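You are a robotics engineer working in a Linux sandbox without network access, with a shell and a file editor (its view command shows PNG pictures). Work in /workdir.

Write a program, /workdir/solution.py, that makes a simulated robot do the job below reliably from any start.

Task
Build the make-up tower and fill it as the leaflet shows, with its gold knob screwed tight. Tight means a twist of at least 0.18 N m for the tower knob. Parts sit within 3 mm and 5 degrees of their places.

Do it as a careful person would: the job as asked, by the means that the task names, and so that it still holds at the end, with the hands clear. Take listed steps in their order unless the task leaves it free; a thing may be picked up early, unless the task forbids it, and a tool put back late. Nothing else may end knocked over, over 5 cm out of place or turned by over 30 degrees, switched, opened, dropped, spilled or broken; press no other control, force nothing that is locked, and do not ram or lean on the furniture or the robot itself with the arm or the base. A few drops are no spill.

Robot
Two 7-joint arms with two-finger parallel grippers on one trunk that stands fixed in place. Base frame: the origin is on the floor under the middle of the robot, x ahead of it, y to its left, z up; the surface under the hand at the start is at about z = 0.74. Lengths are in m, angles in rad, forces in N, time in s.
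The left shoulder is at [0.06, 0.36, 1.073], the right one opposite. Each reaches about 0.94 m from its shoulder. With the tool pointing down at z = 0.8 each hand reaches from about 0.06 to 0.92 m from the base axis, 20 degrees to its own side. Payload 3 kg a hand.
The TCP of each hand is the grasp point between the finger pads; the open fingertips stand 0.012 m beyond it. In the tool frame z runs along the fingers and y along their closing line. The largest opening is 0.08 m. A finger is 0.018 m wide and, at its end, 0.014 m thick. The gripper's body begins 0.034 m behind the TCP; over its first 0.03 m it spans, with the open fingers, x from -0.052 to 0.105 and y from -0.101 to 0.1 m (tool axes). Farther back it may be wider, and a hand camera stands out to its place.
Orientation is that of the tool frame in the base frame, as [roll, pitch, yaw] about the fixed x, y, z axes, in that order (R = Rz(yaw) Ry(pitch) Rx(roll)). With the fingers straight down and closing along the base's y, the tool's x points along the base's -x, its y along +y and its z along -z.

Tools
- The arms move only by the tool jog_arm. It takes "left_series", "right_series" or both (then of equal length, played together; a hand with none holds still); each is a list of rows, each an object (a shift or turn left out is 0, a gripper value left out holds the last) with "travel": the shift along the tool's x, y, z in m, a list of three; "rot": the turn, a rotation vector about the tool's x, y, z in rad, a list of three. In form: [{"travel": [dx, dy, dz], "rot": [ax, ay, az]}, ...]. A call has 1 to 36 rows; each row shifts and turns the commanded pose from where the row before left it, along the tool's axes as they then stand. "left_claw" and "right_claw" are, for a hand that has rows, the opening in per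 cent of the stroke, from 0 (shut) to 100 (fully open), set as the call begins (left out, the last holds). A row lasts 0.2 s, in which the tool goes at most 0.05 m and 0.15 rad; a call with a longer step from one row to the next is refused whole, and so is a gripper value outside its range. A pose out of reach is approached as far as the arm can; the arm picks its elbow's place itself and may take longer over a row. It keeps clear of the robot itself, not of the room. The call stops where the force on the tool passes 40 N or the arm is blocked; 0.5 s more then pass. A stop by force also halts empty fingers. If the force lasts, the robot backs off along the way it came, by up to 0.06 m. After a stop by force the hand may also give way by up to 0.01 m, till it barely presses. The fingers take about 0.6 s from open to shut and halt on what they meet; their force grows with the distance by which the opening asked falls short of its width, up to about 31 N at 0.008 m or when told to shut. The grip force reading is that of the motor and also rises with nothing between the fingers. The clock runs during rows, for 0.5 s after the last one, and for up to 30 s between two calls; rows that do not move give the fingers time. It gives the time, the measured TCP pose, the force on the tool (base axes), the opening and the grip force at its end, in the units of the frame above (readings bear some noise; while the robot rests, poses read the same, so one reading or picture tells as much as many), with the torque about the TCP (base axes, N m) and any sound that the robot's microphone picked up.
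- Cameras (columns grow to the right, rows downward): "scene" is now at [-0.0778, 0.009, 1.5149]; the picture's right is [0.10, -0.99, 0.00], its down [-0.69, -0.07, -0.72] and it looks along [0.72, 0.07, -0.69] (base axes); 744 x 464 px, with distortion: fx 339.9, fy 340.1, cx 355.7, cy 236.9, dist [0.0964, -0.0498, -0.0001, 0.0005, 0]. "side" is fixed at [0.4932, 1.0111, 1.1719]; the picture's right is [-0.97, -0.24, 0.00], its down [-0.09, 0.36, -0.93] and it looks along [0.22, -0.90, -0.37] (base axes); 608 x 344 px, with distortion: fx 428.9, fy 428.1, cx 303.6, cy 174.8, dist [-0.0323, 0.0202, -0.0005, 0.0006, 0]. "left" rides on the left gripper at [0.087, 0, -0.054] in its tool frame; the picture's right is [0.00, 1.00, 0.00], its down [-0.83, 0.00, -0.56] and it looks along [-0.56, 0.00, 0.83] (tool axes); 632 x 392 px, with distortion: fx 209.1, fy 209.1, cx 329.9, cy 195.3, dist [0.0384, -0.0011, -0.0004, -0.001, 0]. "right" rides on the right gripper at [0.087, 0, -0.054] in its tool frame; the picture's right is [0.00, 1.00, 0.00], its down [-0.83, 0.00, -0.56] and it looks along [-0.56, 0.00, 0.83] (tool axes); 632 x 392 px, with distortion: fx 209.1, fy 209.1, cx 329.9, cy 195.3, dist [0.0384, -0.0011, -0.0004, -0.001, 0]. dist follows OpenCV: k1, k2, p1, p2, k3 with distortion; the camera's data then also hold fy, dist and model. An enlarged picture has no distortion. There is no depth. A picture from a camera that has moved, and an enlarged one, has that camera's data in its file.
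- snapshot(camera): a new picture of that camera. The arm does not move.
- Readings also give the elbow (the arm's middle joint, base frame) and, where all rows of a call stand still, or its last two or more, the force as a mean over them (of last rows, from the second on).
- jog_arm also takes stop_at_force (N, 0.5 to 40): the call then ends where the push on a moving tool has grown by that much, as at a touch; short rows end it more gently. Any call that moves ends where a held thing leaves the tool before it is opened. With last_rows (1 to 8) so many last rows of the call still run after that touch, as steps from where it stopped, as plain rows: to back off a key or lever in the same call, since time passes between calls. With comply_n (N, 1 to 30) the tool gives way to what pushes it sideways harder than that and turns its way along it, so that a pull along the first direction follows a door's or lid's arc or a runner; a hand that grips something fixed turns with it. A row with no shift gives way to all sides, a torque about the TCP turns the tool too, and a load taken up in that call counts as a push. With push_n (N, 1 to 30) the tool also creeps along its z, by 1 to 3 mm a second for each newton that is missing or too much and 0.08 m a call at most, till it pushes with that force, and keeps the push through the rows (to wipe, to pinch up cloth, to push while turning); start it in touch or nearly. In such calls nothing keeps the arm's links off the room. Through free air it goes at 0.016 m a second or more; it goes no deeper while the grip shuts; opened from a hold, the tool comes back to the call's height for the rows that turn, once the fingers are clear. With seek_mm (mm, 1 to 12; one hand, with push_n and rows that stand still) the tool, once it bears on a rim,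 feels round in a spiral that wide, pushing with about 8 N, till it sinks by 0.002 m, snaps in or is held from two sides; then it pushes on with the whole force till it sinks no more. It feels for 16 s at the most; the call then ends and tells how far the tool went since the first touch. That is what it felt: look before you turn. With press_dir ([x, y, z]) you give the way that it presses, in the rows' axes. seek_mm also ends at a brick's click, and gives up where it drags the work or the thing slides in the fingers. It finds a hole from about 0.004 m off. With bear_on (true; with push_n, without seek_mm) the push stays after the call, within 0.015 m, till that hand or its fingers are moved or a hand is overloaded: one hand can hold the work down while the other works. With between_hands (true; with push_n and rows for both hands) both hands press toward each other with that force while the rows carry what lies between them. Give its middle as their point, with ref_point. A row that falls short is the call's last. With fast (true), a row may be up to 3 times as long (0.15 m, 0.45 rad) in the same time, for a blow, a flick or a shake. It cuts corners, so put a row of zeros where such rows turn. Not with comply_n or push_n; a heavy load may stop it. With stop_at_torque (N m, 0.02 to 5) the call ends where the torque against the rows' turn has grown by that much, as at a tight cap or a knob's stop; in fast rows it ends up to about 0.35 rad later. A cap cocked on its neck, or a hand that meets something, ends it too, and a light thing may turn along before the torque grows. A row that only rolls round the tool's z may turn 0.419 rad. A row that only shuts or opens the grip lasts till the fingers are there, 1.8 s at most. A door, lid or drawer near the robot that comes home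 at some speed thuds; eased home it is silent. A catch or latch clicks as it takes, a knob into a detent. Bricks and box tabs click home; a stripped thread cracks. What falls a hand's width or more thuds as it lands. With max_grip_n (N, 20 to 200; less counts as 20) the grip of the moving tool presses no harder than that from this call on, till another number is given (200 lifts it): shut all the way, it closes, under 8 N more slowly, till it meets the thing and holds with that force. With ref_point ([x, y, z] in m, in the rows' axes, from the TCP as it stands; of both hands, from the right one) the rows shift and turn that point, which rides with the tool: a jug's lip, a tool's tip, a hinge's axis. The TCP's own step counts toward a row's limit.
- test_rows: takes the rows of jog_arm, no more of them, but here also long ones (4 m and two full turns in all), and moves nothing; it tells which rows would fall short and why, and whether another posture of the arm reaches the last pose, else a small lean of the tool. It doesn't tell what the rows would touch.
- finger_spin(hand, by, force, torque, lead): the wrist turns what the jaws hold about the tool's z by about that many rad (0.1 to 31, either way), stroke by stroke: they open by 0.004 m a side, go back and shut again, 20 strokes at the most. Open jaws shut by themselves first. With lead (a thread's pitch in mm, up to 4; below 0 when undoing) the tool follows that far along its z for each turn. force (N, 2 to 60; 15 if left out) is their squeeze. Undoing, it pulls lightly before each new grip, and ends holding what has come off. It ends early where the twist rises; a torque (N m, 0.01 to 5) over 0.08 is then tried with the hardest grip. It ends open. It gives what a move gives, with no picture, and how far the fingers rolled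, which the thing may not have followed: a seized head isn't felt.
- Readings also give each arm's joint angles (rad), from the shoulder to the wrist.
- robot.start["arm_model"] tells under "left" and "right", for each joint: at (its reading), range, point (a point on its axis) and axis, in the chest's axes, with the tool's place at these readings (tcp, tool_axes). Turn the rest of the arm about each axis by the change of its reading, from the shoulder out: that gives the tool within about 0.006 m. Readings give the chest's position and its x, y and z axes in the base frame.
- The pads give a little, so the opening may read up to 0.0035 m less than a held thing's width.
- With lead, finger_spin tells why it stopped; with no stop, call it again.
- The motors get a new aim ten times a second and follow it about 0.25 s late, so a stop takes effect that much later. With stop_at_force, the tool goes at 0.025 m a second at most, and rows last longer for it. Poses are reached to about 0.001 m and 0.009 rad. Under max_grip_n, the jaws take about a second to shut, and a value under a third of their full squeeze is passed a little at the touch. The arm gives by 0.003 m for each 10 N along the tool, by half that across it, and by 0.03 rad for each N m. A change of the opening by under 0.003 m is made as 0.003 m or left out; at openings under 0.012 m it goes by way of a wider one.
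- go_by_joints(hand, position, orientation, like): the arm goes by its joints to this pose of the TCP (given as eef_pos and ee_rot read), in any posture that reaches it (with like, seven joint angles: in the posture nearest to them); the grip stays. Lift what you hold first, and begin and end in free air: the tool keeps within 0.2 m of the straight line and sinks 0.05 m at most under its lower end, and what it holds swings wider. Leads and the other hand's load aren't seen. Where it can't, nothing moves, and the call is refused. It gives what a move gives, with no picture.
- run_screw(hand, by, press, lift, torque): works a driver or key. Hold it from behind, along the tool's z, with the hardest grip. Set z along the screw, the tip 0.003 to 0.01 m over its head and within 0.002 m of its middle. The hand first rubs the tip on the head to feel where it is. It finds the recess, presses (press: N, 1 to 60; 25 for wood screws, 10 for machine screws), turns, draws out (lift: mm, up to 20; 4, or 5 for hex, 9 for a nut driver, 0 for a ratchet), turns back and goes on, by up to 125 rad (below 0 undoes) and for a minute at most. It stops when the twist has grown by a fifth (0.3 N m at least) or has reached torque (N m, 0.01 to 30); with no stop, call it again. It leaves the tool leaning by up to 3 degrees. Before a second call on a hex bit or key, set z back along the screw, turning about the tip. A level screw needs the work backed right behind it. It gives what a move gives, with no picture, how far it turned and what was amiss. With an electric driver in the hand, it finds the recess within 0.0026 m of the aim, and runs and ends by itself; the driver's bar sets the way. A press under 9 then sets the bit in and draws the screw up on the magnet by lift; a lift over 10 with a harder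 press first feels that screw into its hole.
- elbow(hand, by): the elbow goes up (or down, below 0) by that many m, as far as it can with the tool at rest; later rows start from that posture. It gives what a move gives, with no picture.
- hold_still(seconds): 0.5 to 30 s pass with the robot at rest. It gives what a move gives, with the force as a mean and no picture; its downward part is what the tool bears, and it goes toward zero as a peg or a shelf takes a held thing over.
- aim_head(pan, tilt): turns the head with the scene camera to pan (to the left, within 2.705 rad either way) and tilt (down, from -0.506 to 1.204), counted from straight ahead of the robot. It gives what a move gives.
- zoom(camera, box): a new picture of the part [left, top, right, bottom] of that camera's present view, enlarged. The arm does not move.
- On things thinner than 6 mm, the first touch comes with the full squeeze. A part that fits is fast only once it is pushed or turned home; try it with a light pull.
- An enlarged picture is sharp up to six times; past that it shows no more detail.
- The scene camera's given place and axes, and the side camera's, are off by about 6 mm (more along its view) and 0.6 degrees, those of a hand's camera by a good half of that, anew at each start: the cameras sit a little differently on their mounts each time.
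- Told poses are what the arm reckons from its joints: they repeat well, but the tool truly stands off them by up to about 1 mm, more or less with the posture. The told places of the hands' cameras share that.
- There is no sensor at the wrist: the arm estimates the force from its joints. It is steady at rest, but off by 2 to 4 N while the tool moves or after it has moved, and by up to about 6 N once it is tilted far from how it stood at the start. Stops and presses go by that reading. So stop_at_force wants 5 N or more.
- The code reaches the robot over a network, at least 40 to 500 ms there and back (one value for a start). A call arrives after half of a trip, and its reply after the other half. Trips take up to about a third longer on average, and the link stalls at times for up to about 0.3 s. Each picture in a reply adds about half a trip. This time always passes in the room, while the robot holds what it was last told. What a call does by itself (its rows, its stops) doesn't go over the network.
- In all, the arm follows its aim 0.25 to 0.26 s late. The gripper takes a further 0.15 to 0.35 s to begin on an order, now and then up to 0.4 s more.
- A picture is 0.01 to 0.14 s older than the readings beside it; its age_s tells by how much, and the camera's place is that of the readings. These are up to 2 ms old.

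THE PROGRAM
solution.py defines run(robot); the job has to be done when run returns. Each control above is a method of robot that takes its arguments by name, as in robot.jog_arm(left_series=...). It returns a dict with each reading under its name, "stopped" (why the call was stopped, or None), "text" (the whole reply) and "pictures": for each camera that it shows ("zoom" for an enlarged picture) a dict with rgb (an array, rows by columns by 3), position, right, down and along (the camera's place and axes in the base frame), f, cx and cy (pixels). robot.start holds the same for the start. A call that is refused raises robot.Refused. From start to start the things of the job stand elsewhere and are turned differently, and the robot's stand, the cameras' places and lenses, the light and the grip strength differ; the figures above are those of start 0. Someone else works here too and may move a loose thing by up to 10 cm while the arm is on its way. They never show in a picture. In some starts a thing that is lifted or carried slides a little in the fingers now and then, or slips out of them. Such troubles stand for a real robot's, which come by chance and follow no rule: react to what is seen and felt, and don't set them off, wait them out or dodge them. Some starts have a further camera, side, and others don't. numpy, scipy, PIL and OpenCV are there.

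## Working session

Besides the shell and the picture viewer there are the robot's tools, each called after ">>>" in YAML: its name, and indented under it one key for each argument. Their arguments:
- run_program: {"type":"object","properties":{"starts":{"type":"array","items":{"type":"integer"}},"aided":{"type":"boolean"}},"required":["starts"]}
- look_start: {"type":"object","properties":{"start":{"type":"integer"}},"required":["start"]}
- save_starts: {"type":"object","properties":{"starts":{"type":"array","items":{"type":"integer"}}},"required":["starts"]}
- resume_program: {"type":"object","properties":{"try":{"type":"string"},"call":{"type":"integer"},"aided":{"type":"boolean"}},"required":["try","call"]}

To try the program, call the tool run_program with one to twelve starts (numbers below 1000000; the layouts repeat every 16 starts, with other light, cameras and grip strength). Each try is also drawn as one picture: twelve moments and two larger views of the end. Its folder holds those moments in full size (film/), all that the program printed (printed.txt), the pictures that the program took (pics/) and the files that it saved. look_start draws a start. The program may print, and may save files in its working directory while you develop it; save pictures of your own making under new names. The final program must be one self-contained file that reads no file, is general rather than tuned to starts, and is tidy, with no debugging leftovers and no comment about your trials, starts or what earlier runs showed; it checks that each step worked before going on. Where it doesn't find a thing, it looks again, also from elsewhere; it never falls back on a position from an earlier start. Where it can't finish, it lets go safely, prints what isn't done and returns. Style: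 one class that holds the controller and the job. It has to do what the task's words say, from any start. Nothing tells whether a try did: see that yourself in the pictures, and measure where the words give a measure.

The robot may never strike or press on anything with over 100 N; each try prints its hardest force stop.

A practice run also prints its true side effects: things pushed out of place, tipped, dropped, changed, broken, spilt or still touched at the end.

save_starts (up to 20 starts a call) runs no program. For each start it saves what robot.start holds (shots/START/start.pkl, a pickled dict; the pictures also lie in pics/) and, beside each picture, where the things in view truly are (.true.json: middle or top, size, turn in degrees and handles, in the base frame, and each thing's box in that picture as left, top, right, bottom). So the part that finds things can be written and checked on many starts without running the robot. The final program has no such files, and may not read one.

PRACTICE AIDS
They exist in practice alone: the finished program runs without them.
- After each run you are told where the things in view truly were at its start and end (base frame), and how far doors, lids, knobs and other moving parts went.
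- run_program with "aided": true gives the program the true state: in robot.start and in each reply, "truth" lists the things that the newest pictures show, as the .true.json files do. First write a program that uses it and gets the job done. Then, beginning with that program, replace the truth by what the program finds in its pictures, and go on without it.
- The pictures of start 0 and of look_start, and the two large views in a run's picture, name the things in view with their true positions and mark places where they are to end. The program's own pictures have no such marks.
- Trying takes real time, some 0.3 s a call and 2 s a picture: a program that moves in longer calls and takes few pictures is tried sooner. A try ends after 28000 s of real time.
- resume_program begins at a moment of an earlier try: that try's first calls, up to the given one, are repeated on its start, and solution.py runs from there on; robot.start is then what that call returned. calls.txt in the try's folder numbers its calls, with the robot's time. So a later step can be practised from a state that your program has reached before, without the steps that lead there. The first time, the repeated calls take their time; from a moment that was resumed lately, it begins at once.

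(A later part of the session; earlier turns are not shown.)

```bash
cd /workdir && awk -F'[][ ]' '$2>=450 && $2<=522' runs/026_start15/log.txt | sed -E 's/(lar|sma|col|lip|bot|kno|rac)[0-9]+\/[0-9]+ ?//g; s/ err .* F / F /' | cut -c1-250 | grep -v "^\[4\(6[0-9]\|7[0-3]\) .*jog"; awk -F'[][ ]' '$2>=648 && $2<=655' runs/026_start15/log.txt | cut -c1-700 | tail -n 7
```

```text
[450 1235]   jog l 1 [845. 316. 819.] F [0.1 1.3 2.1] gap 16.00 {'ip_n': 200, 'claw': 0.0} 
[450 1235] NOTE SHIFT [ 25.66 -40.52   0.  ]
[451 1241]   jog l 21 [704. -28. 934.] F [-0.9  0.8 -1.1] gap 16.00 {} 
[453 1242]   around lipstick [ 650. -220.] 0.00
[453 1242]   around lipstick [ 676. -130.] 0.00
[453 1242]   around bottle [ 737. -207.] 0.00
[455 1242]   grip large tier d [-0.29 -0.06  0.34] [-1.  2.  2.] z 854.60 sup 0.87 415
[456 1246]   jog l 4 [704. -28. 923.] F [-1.3  0.3  0.1] gap 16.00 {'orce': 9} 
[458 1248]   grip large tier d [-0.3  -0.05  0.34] [-1.  2.  2.] z 843.11 sup 0.88 413
[459 1250]   jog l 1 [704. -28. 923.] F [-1.4  0.3  0.2] gap 16.00 {} 
[460 1252]  PRESS large tier [-0.04  0.62 17.15] [-1.  5. -1.] F [ 0.08 -0.59  1.2 ]
[463 1255]   grip large tier d [-0.37 -0.13  0.34] [-1.  3.  1.] z 843.11 sup 0.88 421
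[465 1259]  PRESS large tier [ 0.12 -0.22 17.35] [-2. -2. -1.] F [ 0.52 -0.84  0.1 ]
[468 1262]   grip large tier d [-0.42 -0.16  0.33] [-1.  3.  2.] z 843.40 sup 0.87 415
[470 1266]  PRESS large tier [ 0.39  0.   17.45] [-2. -2. -1.] F [-0.81 -1.42  1.7 ]
[473 1269]   grip large tier d [-0.46 -0.2   0.35] [-2.  4.  1.] z 843.51 sup 0.88 416
[474 1271]   jog l 1 [704. -28. 923.] F [-1.7  1.2 -2.5] gap 16.00 {} 
[474 1271] SETBACK the large tier does not go into its place
[475 1272]   jog r 1 [ 440. -380. 1150.] F [ 0.   0.6 -1.5] gap 80.00 {'claw': 100.0} 
[476 1273]   jog r 1 [ 440. -380. 1150.] F [ 0.   0.7 -1.3] gap 80.00 {} 
[478 1278]   jog r 6 [ 580. -300. 1120.] F [-0.4 -0.6 -1.2] gap 80.00 {'claw': 100.0} 
[479 1282]   jog l 18 [ 580.  300. 1120.] F [-0.9 -1.1 -2.6] gap 16.00 {} 
[484 1284] survey tower 0.24 0.27 6.2 (69/85) () (div0/0) (64/90) (73/85) missing {'rack': 1, 'divider': 4, 'lipstick': 1}
[485 1299]   jog r 6 [ 440. -380. 1150.] F [-0.8  0.  -0.5] gap 80.00 {'claw': 100.0} 
[485 1299]   elbow before r [ -37. -430. 1377.] [ 0.38 -0.61 -0.36  2.41 -0.21  1.31  0.13] [-0.23 -0.5   0.27] 
[486 1300]   elbow after r [ -38. -401. 1382.] [ 0.22 -0.58 -0.23  2.41 -0.13  1.3   0.06] [0.17 0.1  0.57] 
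[487 1304]   jog l 14 [ 730.  200. 1080.] F [-1.1  1.1 -1.8] gap 16.00 {} 
[491 1311]   jog l 14 [ 440.  380. 1150.] F [ 0.5 -0.6 -1.1] gap 16.00 {} 
[492 1315]   jog r 14 [ 730. -200. 1080.] F [-0.6 -0.2 -0.4] gap 80.00 {'claw': 100.0} 
[495 1316] survey tower 0.23 0.23 5.6 (72/85) (31/69) (73/86) missing {'rack': 1, 'divider': 4, 'lipstick': 1}
[496 1348]   jog r 14 [ 440. -380. 1150.] F [ 0.4 -0.6 -0.2] gap 80.00 {'claw': 100.0} 
[497 1354]   jog l 25 [ 720.  160. 1080.] F [-1.2  1.2 -2. ] gap 16.00 {} 
[501 1363]   jog l 25 [ 440.  380. 1150.] F [-0.8 -0.9 -1.8] gap 16.00 {} 
[502 1369]   jog r 25 [ 720. -160. 1080.] F [-0.8 -0.4 -1. ] gap 80.00 {'claw': 100.0} 
[505 1370] survey tower 0.24 0.23 3.8 (73/85) (div24/45) (44/71) (73/77) missing {'rack': 1, 'divider': 4, 'lipstick': 1}
[506 1408]   jog r 25 [ 440. -380. 1150.] F [-0.4  0.4 -1.5] gap 80.00 {'claw': 100.0} 
[507 1410]   jog l 8 [ 680.  450. 1080.] F [-1.8 -0.1 -1.3] gap 16.00 {} 
[511 1416]   jog l 8 [ 440.  380. 1150.] F [-0.1 -0.1 -1.2] gap 16.00 {} 
[512 1419]   jog r 8 [ 680. -450. 1080.] F [-1.   0.1 -0.4] gap 80.00 {'claw': 100.0} 
[515 1420] survey tower 0.24 0.53 47.7 (73/84) (div23/23) (47/73) (72/78) missing {'rack': 1, 'divider': 4, 'lipstick': 1}
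[516 1456]   jog r 19 [421. 239. 920.] F [-2.3  0.5 -0.5] gap 80.00 {} 
[519 1461]   jog r 5 [452. 291. 890.] F [-0.6  0.   0.3] gap 80.00 {} stopped in row 5 (right hand): the arm was blocked; the commanded pose is now the measured one
[519 1461] NOTE time: 1460.8 | left_eef_pos: [0.4416, 0.3896, 1.1548] | left_ee_rot: [3.1, 0.019, -3.122] | left_force: [0.2, 5.9, -0.3] | left_moment: [0.63, -0.05, -0.02] | left_finger_gap: 0.0173 | left_gripper_force: 34.8 | left_joint angles: [0.
[519 1461] SETBACK the right hand was stopped on its way: stopped in row 5 (right hand): the arm was blocked; the commanded pose is now the measured one
[521 1467]   jog r 17 [ 580. -300. 1120.] F [-1.3  0.  -0.8] gap 80.00 {'claw': 100.0} 
[522 1469]   jog l 6 [ 580.  300. 1120.] F [-0.8  1.1 -1.9] gap 16.00 {} 
[650 2022]   jog r 14 [467. 294. 890.] err [ 0.72  0.36 -2.63] [ 18. -17.  -4.] F [ 1.  -8.7 -8.4] gap 80.00 {} 
[653 2027]   jog r 17 [483. 319. 900.] err [-11.93 -23.51 -12.73] [-234. -267. 1311.] F [  4.5 -11.1 -13. ] gap 80.00 {} 
[653 2027] NOTE time: 2026.7 | left_eef_pos: [0.4394, 0.3841, 1.1546] | left_ee_rot: [3.114, -0.01, -3.135] | left_force: [-5.5, 10.0, 8.6] | left_moment: [1.0, 0.63, 0.04] | left_finger_gap: 0.0198 | left_gripper_force: 34.9 | left_joint angles: [-0.262, -0.571, 0.173, 2.398, 0.068, 1.314, -0.127] | left_elbow: [-0.035, 0.3199, 1.3831] | right_eef_pos: [0.4715, 0.2947, 0.887] | right_ee_rot: [-3.126, -0.023, -0.355] | right_force: [4.5, -11.1, -13.0] | right_moment: [1.0, 0.42, -0.08] | right_finger_gap: 0.08 | right_gripper_force: 0.0 | right_joint angles: [0.766, 0.974, 0.407, 1.108, -0.396, 1.11, -1.607] | right_elbow: [0.256, -0.1262, 1.188] | right hand out of reach, approached as far 
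[653 2027] SETBACK the right hand was stopped on its way: out of reach
[655 2030]   jog r 23 [ 580. -300. 1120.] err [-109.53  595.7  -232.83] [   36.   -16. -2787.] F [  4.4 -11.1 -12.8] gap 80.00 {'claw': 100.0} 
[655 2030] NOTE time: 2029.5 | left_eef_pos: [0.4394, 0.3841, 1.1545] | left_ee_rot: [3.114, -0.01, -3.135] | left_force: [-5.4, 10.0, 8.6] | left_moment: [1.02, 0.6, 0.01] | left_finger_gap: 0.0198 | left_gripper_force: 35.0 | left_joint angles: [-0.262, -0.571, 0.173, 2.4, 0.068, 1.314, -0.127] | left_elbow: [-0.035, 0.3199, 1.3831] | right_eef_pos: [0.4714, 0.2947, 0.8869] | right_ee_rot: [-3.126, -0.023, -0.355] | right_force: [4.4, -11.1, -12.8] | right_moment: [0.99, 0.41, -0.07] | right_finger_gap: 0.08 | right_gripper_force: 0.1 | right_joint angles: [0.766, 0.974, 0.408, 1.108, -0.396, 1.112, -1.607] | right_elbow: [0.257, -0.1258, 1.1879] | right hand out of reach, approached as fa
[655 2030] SETBACK the right hand was stopped on its way: out of reach
```

```bash
cd /workdir && ls && wc -l src/* && cat build.py && ls runs 2>/dev/null | tail -5; ls dev bak
```

```text
bak
build.py
dev
mont.py
pics
runs
shots
solution.py
src
start0
   318 src/a_shapes.py
   544 src/b_vision.py
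   398 src/c_room.py
   826 src/d_job.py
  2086 total
import sys,re
parts=[open(f'/workdir/src/{f}.py').read() for f in ('a_shapes','b_vision','c_room','d_job')]
s=''.join(parts)
if 'final' in sys.argv: s=''.join(l for l in s.splitlines(True) if not l.rstrip().endswith('#DEV'))
else:
    s+=open('/workdir/dev/devlog.py').read()
    for a in sys.argv[1:]: s+=(open(a).read() if a.endswith('.py') else a)+'\n'
compile(s,'solution.py','exec'); open('/workdir/solution.py','w').write(s); print(len(s.splitlines()),'lines')
026_start0
026_start11
026_start14
026_start15
026_start2
bak:
src_016
src_017b
src_021
src_023
src_025

dev:
base_fit.pkl
data.py
devlog.py
dg.py
drops.py
e1.py
e2.py
e3.py
e4.py
e5.py
e6.py
e7.py
e8.py
eng.py
explib.py
g0.py
g1.py
g2.py
g3.py
g4.py
lib.py
mounts.pkl
off.py
rl.py
sub.py
t1.py
t10.py
t11.py
t12.py
t13.py
t14.py
t15.py
t16.py
t17.py
t18.py
t19.py
t2.py
t20.py
t21.py
t22.py
t23.py
t24.py
t25.py
t26.py
t27.py
t28.py
t29.py
t3.py
t30.py
t31.py
t32.py
t33.py
t34.py
t35.py
t36.py
t37.py
t3b.py
t4.py
t5.py
t6.py
t7.py
t8.py
t9.py
vm.py
world0.pkl
world1.pkl
world10.pkl
world11.pkl
world12.pkl
world13.pkl
world14.pkl
world15.pkl
world2.pkl
world3.pkl
world4.pkl
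world5.pkl
world6.pkl
world7.pkl
world8.pkl
world9.pkl
```

```bash
cd /workdir && sed -n 1,420p src/d_job.py
```

```text
# ------------------------------------------------------------------ the job

ROWS_PER_CALL = 36
FULL_OPENING = 80.0
ARM_PLAY = np.array([0.4, 0.4, 0.5, 0.005, 0.005, 0.005])
PAD_BOX = (180, 220, 480, 380)
OVERVIEW_BOXES = [(0, 62, 350, 278), (282, 62, 632, 278)]
SEARCH_AREA = ((500, 1030), (-720, 780))

# Poses of the left hand as x, y, z and yaw; the right hand's are their mirror images.
PARKED = (440, 380, 1150, 0)
LOOKOUTS = [(580, 300, 1120, 0), (730, 200, 1080, -QUARTER), (720, 160, 1080, -3.0), (680, 450, 1080, 0)]
# The sides from which a camera is shown a thing: yaw, tilt, greatest distance from the shoulder,
# height over the thing's foot, and how far the hand stands back if the thing is tall.
SIDES = [(0, 0.3, 700, 180, 130), (0, 0, 760, 150, 0), (-QUARTER, 0, 770, 150, 130), (-3.1, -0.35, 800, 160, 130)]

KNOB_PITCH = 1.25
KNOB_TORQUE = 0.3
MOST_SETBACKS_IN_A_ROW = 10
MOST_TAKES_IN_A_ROW = 25


class Setback(Exception):
    """A step did not work out; the job goes on from a new look at the table."""


class TowerBuilder:
    """Holds the robot, what is known of the table, and the steps of the job."""

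    def __init__(self, robot):
        self.robot = robot
        self.hands = [Record(name=name, side=side, part=None, hold=None, grip=None, offset=np.zeros(3), calibrated=False)
                      for name, side in (('left', 1), ('right', -1))]
        self.note(robot.start)
        for hand in self.hands:
            hand.aim = hand.tool
            hand.lens = lens = robot.start['pictures'][hand.name]
            axes = Rotation.from_matrix(np.array([lens['right'], lens['down'], lens['along']]).T).as_matrix()
            hand.mount = hand.told_mount = inverse(hand.tool) @ pose_of(1000 * np.array(lens['position']), axes)
            hand.shoulder = 1000 * np.add(robot.start['chest position'], robot.start['arm_model'][hand.name]['point'][0])
        self.loose, self.tower = [], []
        self.table, self.free_cells, self.foreign = None, None, np.zeros((0, 6))
        self.tried_takes, self.suspect, self.hindrance = [], None, None
        self.least_room, self.tiers_are_square = USUAL_ROOM, False

    # -------------------------------------------------------------- moving

    def note(self, reply):
        self.reply, self.at_rest = reply, False
        for hand in self.hands:
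            axes = Rotation.from_euler('xyz', reply[hand.name + '_ee_rot']).as_matrix()
            hand.tool = pose_of(1000 * np.array(reply[hand.name + '_eef_pos']) - hand.offset, axes)
            hand.gap, hand.elbow = 1000 * reply[hand.name + '_finger_gap'], 1000 * np.array(reply[hand.name + '_elbow'])

    def jog(self, hand, poses, opening=None, **options):
        """Takes the tool through the poses, a row for each. Tells whether nothing stopped it."""
        if opening is not None:
            options[hand.name + '_claw'] = 100 * opening / FULL_OPENING
        for first in range(0, len(poses), ROWS_PER_CALL):
            batch = poses[first:first + ROWS_PER_CALL]
            steps = [inverse(before) @ after for before, after in zip([hand.aim, *batch], batch)]
            rows = [{'travel': (step[:3, 3] / 1000).tolist(), 'rot': vector_of(step[:3, :3]).tolist()} for step in steps]
            self.note(self.robot.jog_arm(**{hand.name + '_series': rows}, **options))
            DEV.jog(self, hand, batch[-1], len(rows), options)  #DEV
            self.hindrance = self.reply['stopped'] or ('out of reach' if 'out of reach' in self.reply['text'] else None)
            hand.aim = hand.tool if self.hindrance else batch[-1]
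            self.check_hold()
            if self.hindrance:
                return False
        return True

    def check_hold(self):
        for hand in self.hands:
            if hand.part and (hand.gap < hand.hold.width - 4.5 or hand.gap < 1.5 or 'left the tool' in (self.reply['stopped'] or '')):
                part, hand.part = hand.part, None
                raise Setback(f'the {part.kind} has slipped out of the fingers')

    def move(self, hand, waypoints, row_shift=ROW_SHIFT, **options):
        """Goes straight from waypoint to waypoint, slowing down at each."""
        poses = [hand.aim]
        for waypoint in waypoints:
            poses += paced(hand, [poses[-1], waypoint], row_shift)
        return self.jog(hand, poses[1:], **options)

    def set_opening(self, hand, opening, **options):
        self.jog(hand, [hand.aim], opening, **options)

    def rest(self):
        """Lets the arms come to rest, and allows for where they stand off their aims by more than their play."""
        if not self.at_rest:
            self.note(self.robot.hold_still(seconds=0.5))
            self.at_rest = True
            self.check_hold()
            for hand in self.hands:
                error = inverse(hand.aim) @ hand.tool
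                error = np.r_[error[:3, 3], vector_of(error[:3, :3])]
                hand.aim = twisted(hand.aim, error - np.clip(error, -ARM_PLAY, ARM_PLAY))

    def travel(self, hand, goal, opening=None):
        """Goes up and across, over all that is in the way, to the goal or as near above it as is safe."""
        points = [hand_points(gap, 12) for gap in {hand.gap, opening or hand.gap}]
        if hand.part:
            points += [apply(hand.grip, hand.part.model.hull), apply(hand.grip, hand.part.model.skin[:, :3])]
        still_out = [kind for kind in HOLDS if sum(part.kind == kind for part in self.tower) < COUNTS[kind]]
        floor = TABLE_Z + 12 + max((MODELS[kind].height for kind in still_out), default=0)
        way = way_over(hand, goal, np.vstack(points), self.walls(), floor)
        rising = paced(hand, [hand.aim, way[0]], 30) if distance(hand.aim, way[0]) > 1 else []
        if not self.jog(hand, rising + paced(hand, way), opening):
            raise Setback(f'the {hand.name} hand was stopped on its way: {self.hindrance}')
        if distance(hand.tool, way[-1]) > 15 or angle_between(hand.tool, way[-1]) > 0.1:
            raise Setback(f'the {hand.name} hand fell short')
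        self.raise_elbow(hand)

    def raise_elbow(self, hand):
        """Brings back up an elbow that has drifted sideways, where it could meet a wall."""
        x, y, _ = wrist_of(hand, hand.tool)[0] - hand.shoulder
        if abs((hand.elbow - hand.shoulder)[:2] @ [-y, x]) > 60 * np.hypot(x, y):
            DEV.elbow(self, hand, 'before')  #DEV
            self.note(self.robot.elbow(hand=hand.name, by=0.2))
            DEV.elbow(self, hand, 'after')  #DEV

    def lower(self, hand, goal):
        """Goes over the goal and then down to it, feeling for anything in the way."""
        above = shifted(goal, UP * max(0, hand.aim[2, 3] - goal[2, 3]))
        if not self.move(hand, [above, goal], 12, stop_at_force=9):
            raise Setback(f'the {hand.name} hand was stopped on its way down: {self.hindrance}')

    def go_to_station(self, hand, station):
        x, y, z, yaw = station
        goal = pose_of((x, hand.side * y, z), tool_axes(hand.side * yaw))
        if distance(hand.tool, goal) > 20:
            self.travel(hand, goal, None if hand.part else FULL_OPENING)

    def make_way_for(self, hand):
        for other in self.hands:
            if other is not hand:
                self.go_to_station(other, PARKED)

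    # -------------------------------------------------------------- looking

    def zoom(self, hand, box):
        picture = self.robot.zoom(camera=hand.name, box=[float(side) for side in box])['pictures']['zoom']
        return make_view(picture, hand)

    def look(self, hand, points):
        """An enlarged picture of these points."""
        self.rest()
        seen = apply(inverse(hand.tool @ hand.mount), points)
        rays = np.clip(seen[:, :2] / np.maximum(seen[:, 2:], 5), -1.6, 1.6)
        lens = hand.lens
        pixels = rays * (1 + lens['dist'][0] * (rays ** 2).sum(1, keepdims=True)) * lens['f'] + [lens['cx'], lens['cy']]
        size = np.array(lens['rgb'].shape[1::-1])
        low, high = np.clip([pixels.min(0) - 8, pixels.max(0) + 8], 0, size)
        half = np.maximum(high - low, size / 6) / 2
        middle = np.clip((low + high) / 2, half, size - half)
        return self.zoom(hand, [*(middle - half), *(middle + half)])

    def look_at(self, hand, thing):
        return self.look(hand, apply(thing.pose, thing.model.hull))

    def overview(self, lookout):
        """Views of the table from both hands; they take turns at the lookouts that lie close together."""
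        views = []
        for hand in self.hands:
            for other in self.hands[::-1] if hand is self.hands[0] else self.hands:
                self.go_to_station(other, lookout if other is hand or lookout is LOOKOUTS[0] else PARKED)
            self.rest()
            views += [self.zoom(hand, box) for box in OVERVIEW_BOXES]
        return views

    def things(self, but=None):
        return [thing for thing in self.tower + self.loose if thing is not but]

    def in_sight(self, but=None):
        """All things that can hide others, with those in the hands."""
        held = [make_thing(hand.part.kind, hand.tool @ hand.grip) for hand in self.hands if hand.part not in (None, but)]
        return self.things(but) + held

    def walls(self, but=None):
        return np.vstack([uprights(self.things(but)), self.foreign])

    def part(self, kind):
        """The tower's part of this kind."""
        return next(part for part in self.tower if part.kind == kind)

    def move_thing(self, thing, pose):
        """Gives a thing a new pose, along with all that it carries in the tower."""
        motion, moved = pose @ inverse(thing.pose), [thing]
        for part in self.tower:
            if part.parent in moved:
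                moved.append(part)
        for part in moved:
            part.pose = motion @ part.pose

    def refit(self, thing, views, freedom, reaches=(6, 3, 2, 1.2, 0.7, 0.5), turns=(0,)):
        """Fits a thing anew, beginning at each of these turns about its axis."""
        freedom = np.array(freedom) * [1, 1, 1, 1, 1, shows_turn(thing)]
        fit = max((fit_edges(thing.model, thing.pose @ pose_of(rotation=about_z(turn)), views, self.in_sight(thing), freedom, reaches)
                   for turn in turns), key=lambda fit: fit.support)
        DEV.fit(self, 'refit', thing, views, fit)  #DEV
        if fit.support < 0.3 or fit.count < 15:
            raise Setback(f'the {thing.kind} is not where it was')
        self.move_thing(thing, fit.pose)

    def follow_tower(self, guide, goal, view, freedom, reaches=(6, 3, 2, 1.2, 0.7, 0.5)):
        """Fits the tower anew by its guide, unless the held part hides that. Gives where the goal then is."""
        place = inverse(guide.pose) @ goal
        if len(edge_samples(view, guide.model, guide.pose, self.in_sight(guide))[0]) > 60:
            self.refit(guide, [view], freedom, reaches)
        return guide.pose @ place

    def check_surroundings(self, hand, spot):
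        """Makes sure that nothing has been moved near the spot."""
        view = self.look(hand, spot + lattice((-170, 0, 170), (-170, 0, 170), [0]))
        for thing in self.loose:
            if thing.kind != 'rack' and np.linalg.norm((thing.pose[:3, 3] - spot)[:2]) < 240:
                score = colour_match(thing, [view], self.in_sight(thing))
                DEV.around(thing, score)  #DEV
                if score < -0.4 and fit_edges(thing.model, thing.pose, [view], self.in_sight(thing), STANDING_STILL, (2, 1.2)).support < 0.55:
                    raise Setback(f'a {thing.kind} has been moved')

    def circle_round(self, hand, points, tall=False):
        """Views of these points from several sides."""
        self.make_way_for(hand)
        x, y, _ = points.mean(0) - hand.shoulder
        bearing, views = np.arctan2(y, x), []
        for yaw, tilt, farthest, height, back in SIDES:
            spot = [x, y] - polar(back * tall, bearing + hand.side * yaw)
            spot = hand.shoulder[:2] + spot * min(1, farthest / np.linalg.norm(spot))
            self.travel(hand, pose_of((*spot, max(points[:, 2].min(), TABLE_Z) + height), tool_axes(bearing + hand.side * yaw, tilt)))
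            views.append(self.look(hand, points))
        return views

    def distances_from_shoulders(self, spots):
        return np.array([np.linalg.norm((spots - hand.shoulder)[:, :2], axis=1) for hand in self.hands])

    def free_hand_near(self, spot):
        return min(self.hands, key=lambda hand: (hand.part is not None, np.linalg.norm(spot - hand.shoulder)))

    # -------------------------------------------------------------- finding the parts

    def calibrate(self):
        """Finds how the hands' cameras sit on their mounts, from their own pads and from the base."""
        views = self.overview(LOOKOUTS[0])
        for hand in self.hands:
            if not hand.calibrated:
                hand.pads = [self.zoom(hand, PAD_BOX)]
                rough_mount(hand, hand.pads)
                hand.table_colour = table_colour([view for view in views if view.hand is hand])
        shape = MODELS['base']
        places = likely_places(shape, stances_of(shape), SEARCH_AREA, views, self.masks(views), 1)
        if not places:
            raise Setback('the base is not to be seen')
        pose = fit_any_turn(shape, places[0], views, []).pose
        for hand in self.hands:
            if not hand.calibrated:
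                views = self.circle_round(hand, apply(pose, shape.hull))
                fit = fit_mount(hand, hand.pads, views, shape, pose, [], (10, 6, 3, 2, 1.2, 0.7, 0.5, 0.5))
                DEV.say('calibrated', hand.name, fit.support, fit.pose[:3, 3], (inverse(hand.told_mount) @ hand.mount)[:3, 3])  #DEV
                if fit.support < 0.45:
                    raise Setback(f'the {hand.name} camera does not see the base where it was')
                known = any(other.calibrated for other in self.hands) and distance(pose, fit.pose) < 3
                pose = pose_of((*(pose if known else fit.pose)[:2, 3], TABLE_Z), fit.pose[:3, :3])
                hand.calibrated, hand.offset = True, (fit.pose - pose)[:3, 3]
                hand.aim = shifted(hand.aim, -hand.offset)
                self.note(self.reply)

    def survey(self):
        """Finds all the parts, from as many sides as it takes, and maps the table. What may be
        the suspect, the part that has last slipped or not been taken, gets a close look."""
        suspect, self.suspect = self.suspect, None
        views, trusted = [], [thing for thing in self.loose if thing is not suspect]
        for lookout in LOOKOUTS:
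            views += self.overview(lookout)
            remembered, self.loose = [thing for thing in self.loose if thing is not suspect or not has_fallen(thing)], []
            if self.tower:
                self.find_tower(views)
            self.find_standing(views, remembered)
            DEV.survey(self, views)  #DEV
            if not any(self.missing(kind) for kind in HOLDS):
                break
        if self.table is None:
            self.map_out(views)
        doubtful = [thing for thing in self.loose if suspect and thing.kind == suspect.kind
                    and all(distance(thing.pose, other.pose) > 7 for other in trusted if other.kind == thing.kind)]
        self.loose = [thing for thing in self.loose if thing not in doubtful]
        for thing in doubtful:
            self.examine(thing)
        for kind in HOLDS:
            if self.missing(kind):
                self.find_fallen(kind, views)
        self.map_out(views)

    def map_out(self, views):
        self.table, foreign = map_table(views, self.things())
        self.free_cells = self.table & ~foreign
        self.foreign = foreign_uprights(foreign | beyond_table_ends(self.table))
        DEV.map(self, self.table, foreign)  #DEV

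    def missing(self, kind):
        """How many parts of a kind are not accounted for."""
        return COUNTS[kind] - sum(thing.kind == kind for thing in self.in_sight())

    def find_tower(self, views):
        """Follows the tower if it has been moved."""
        base = self.tower[0]
        shape = assembly([(part.model, inverse(base.pose) @ part.pose) for part in self.tower])
        known, fit = (fit_edges(shape, base.pose, views, [], ON_TABLE, reaches) for reaches in ((1.2,), (3, 2, 1.2, 0.7)))
        if fit.support < 0.5:
            masks = [explained(view, []) for view in views]
            places = likely_places(shape, [pose_of(UP * TABLE_Z, base.pose[:3, :3])], SEARCH_AREA, views, masks, 1)
            fit = max((fit_any_turn(shape, pose, views, []) for pose in [base.pose, *places]), key=lambda fit: fit.support)
        DEV.lines.append(f'tower {known.support:.2f} {fit.support:.2f} {distance(fit.pose, base.pose):.1f}')  #DEV
        if fit.support > known.support + 0.1 and (distance(fit.pose, base.pose) > 4 or angle_between(fit.pose, base.pose) > 0.05):
            self.move_thing(base, on_table(fit.pose))

    def find_standing(self, views, remembered):
        """Finds the parts that stand on the table or in the rack, or still lie where they have fallen."""
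        for kind in COUNTS:
            shape = self.rack_as_left(remembered) if kind == 'rack' else MODELS[kind]
            known = [thing for thing in remembered if thing.kind == kind]
            self.loose += [thing for thing in known if has_fallen(thing) and colour_match(thing, views, self.in_sight()) > 0.3]
            if kind == 'divider':
                self.adopt_racked(views)
            if self.missing(kind):
                places = likely_places(shape, stances_of(shape), SEARCH_AREA, views, self.masks(views), self.missing(kind) + 3)
                self.adopt(kind, shape, places + [settled(thing.pose) for thing in known if not has_fallen(thing)], views)

    def find_fallen(self, kind, views):
        """Examines the spots, on the table or on other things, where the views show a kind's paints."""
        shape, walls = MODELS[kind], uprights(self.things())
        cells = MAP_CELLS[self.table.ravel() & (self.distances_from_shoulders(MAP_CELLS).min(0) < 920)]
        tops = np.full(len(cells), TABLE_Z)
        for wall in walls:
            tops = np.maximum(tops, wall[5] * (sideways_gaps(cells, wall[None])[:, 0] < 25))
        points = np.vstack([cells[tops + shape.height / 2 + 12 > TABLE_Z + z] + UP * z for z in np.arange(3, 250, 7.0)])
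        for spot in likely_spots(shape, points, views, self.masks(views), self.missing(kind) + 3):
            if self.missing(kind):
                self.examine(make_thing(kind, pose_of(spot - shape.centre)))

    def examine(self, thing):
        """Looks closely, from several sides, for a part that may lie in any way near its pose.
        Tells whether it is there, and then counts it as loose."""
        shape, spot, foreign = thing.model, centre_of(thing), self.foreign
        reach = np.hypot(shape.radius, shape.height / 2) + 20
        self.foreign = np.vstack([foreign, [*spot[:2], *spot[:2], reach, spot[2] + shape.height]])
        views = self.circle_round(self.free_hand_near(spot), spot + lattice(*[(-reach, reach)] * 3) * [1, 1, 0.5])
        self.foreign = foreign
        self.adopt_racked(views, spot)
        if not self.missing(thing.kind):
            return True
        fit = fit_any_attitude(shape, thing.pose, views, self.in_sight())
        DEV.fallen(self, thing, views, fit)  #DEV
        there = is_convincing(fit) and fit.colour > 0.2
        if there:
            thing.pose = settled(fit.pose)
            self.loose.append(thing)
        return there

    @staticmethod
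    def rack_as_left(things):
        """The model of the rack with the dividers that it held among these things."""
        racks, dividers = ([thing.pose for thing in things if thing.kind == kind] for kind in ('rack', 'divider'))
        return loaded_rack([place for place in RACK_PLACES
                            if not racks or any(distance(racks[0] @ pose_of(place), pose) < 10 for pose in dividers)])

    def masks(self, views, more=()):
        """The pixels that tell nothing about a further part."""
        return [explained(view, [*self.in_sight(), *more]) for view in views]

    def adopt(self, kind, shape, poses, views):
        """Takes those of the poses at which the views bear a missing part out, the best first."""
        fits = [fit_any_turn(shape, pose, views, self.in_sight()) for pose in poses if self.has_room(shape, pose)]
        while fits and self.missing(kind):
            masks = self.masks(views)
            for fit in fits:
                fit.colour = colour_score(shape, fit.pose, views, masks)
            DEV.adopt(kind, fits, list(filter(is_convincing, fits)), self.missing(kind) == 1)  #DEV
            fits = sorted(filter(is_convincing, fits), key=lambda fit: fit.colour + fit.support)
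            if fits:
                self.loose.append(make_thing(kind, fits.pop().pose))
            fits = [fit for fit in fits if self.has_room(shape, fit.pose)]

    def slots(self):
        """An upright divider for each of the rack's slots."""
        return [make_thing('divider', rack.pose @ pose_of(place)) for rack in self.loose if rack.kind == 'rack' for place in RACK_PLACES]

    def adopt_racked(self, views, spot=None):
        """Finds anew the dividers that stand in the rack's slots, or in those near a spot."""
        slots, shape, found = self.slots(), MODELS['divider'], []
        rest = [thing for thing in self.in_sight() if not any(stands_in(thing, slot.pose) for slot in slots)]
        for slot in slots:
            if spot is None or np.linalg.norm(centre_of(slot) - spot) < 80:
                self.loose = [thing for thing in self.loose if not stands_in(thing, slot.pose)]
                others = rest + [other for other in slots if other is not slot]
                masks = [explained(view, others) for view in views]
                fits = [fit_edges(shape, slot.pose @ stance, views, others, IN_SLOT, (2, 1.2, 0.7), slot.pose) for stance in SLOT_STANCES]
                for fit in fits:
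                    fit.colour = colour_score(shape, fit.pose, views, masks)
                DEV.lines.append('|'.join(f'{100 * fit.colour:.0f}/{100 * fit.support:.0f}' for fit in fits))  #DEV
                fits = [fit for fit in fits if fit.colour > -0.1 and fit.support > 0.68]
                found += sorted(fits, key=lambda fit: fit.support)[-1:]
        found.sort(key=lambda fit: -fit.support - fit.colour)
        self.loose += [make_thing('divider', fit.pose) for fit in found[:self.missing('divider')]]

    def has_room(self, shape, pose):
        core = apply(pose, shape.centre + 0.6 * (shape.hull - shape.centre))
        return clearance(np.vstack([core, apply(pose, shape.centre)]), uprights(self.things())) > 0

    # -------------------------------------------------------------- choosing grips and places

    def plan(self, thing, goals, fetching=False, ignored=()):
        """The hand, the grip and the poses in which a thing is best taken and put at one of the goals."""
        walls = np.vstack([uprights([other for other in self.things(thing) if other not in ignored]), self.foreign])
        options = fallen_options(thing, goals) if has_fallen(thing) else standing_options(thing, goals, fetching)
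        if has_fallen(thing):
            # The fingertips may come right down onto what it lies on.
            walls[walls[:, 5] < centre_of(thing)[2] + 2, 5] -= 4.5
```

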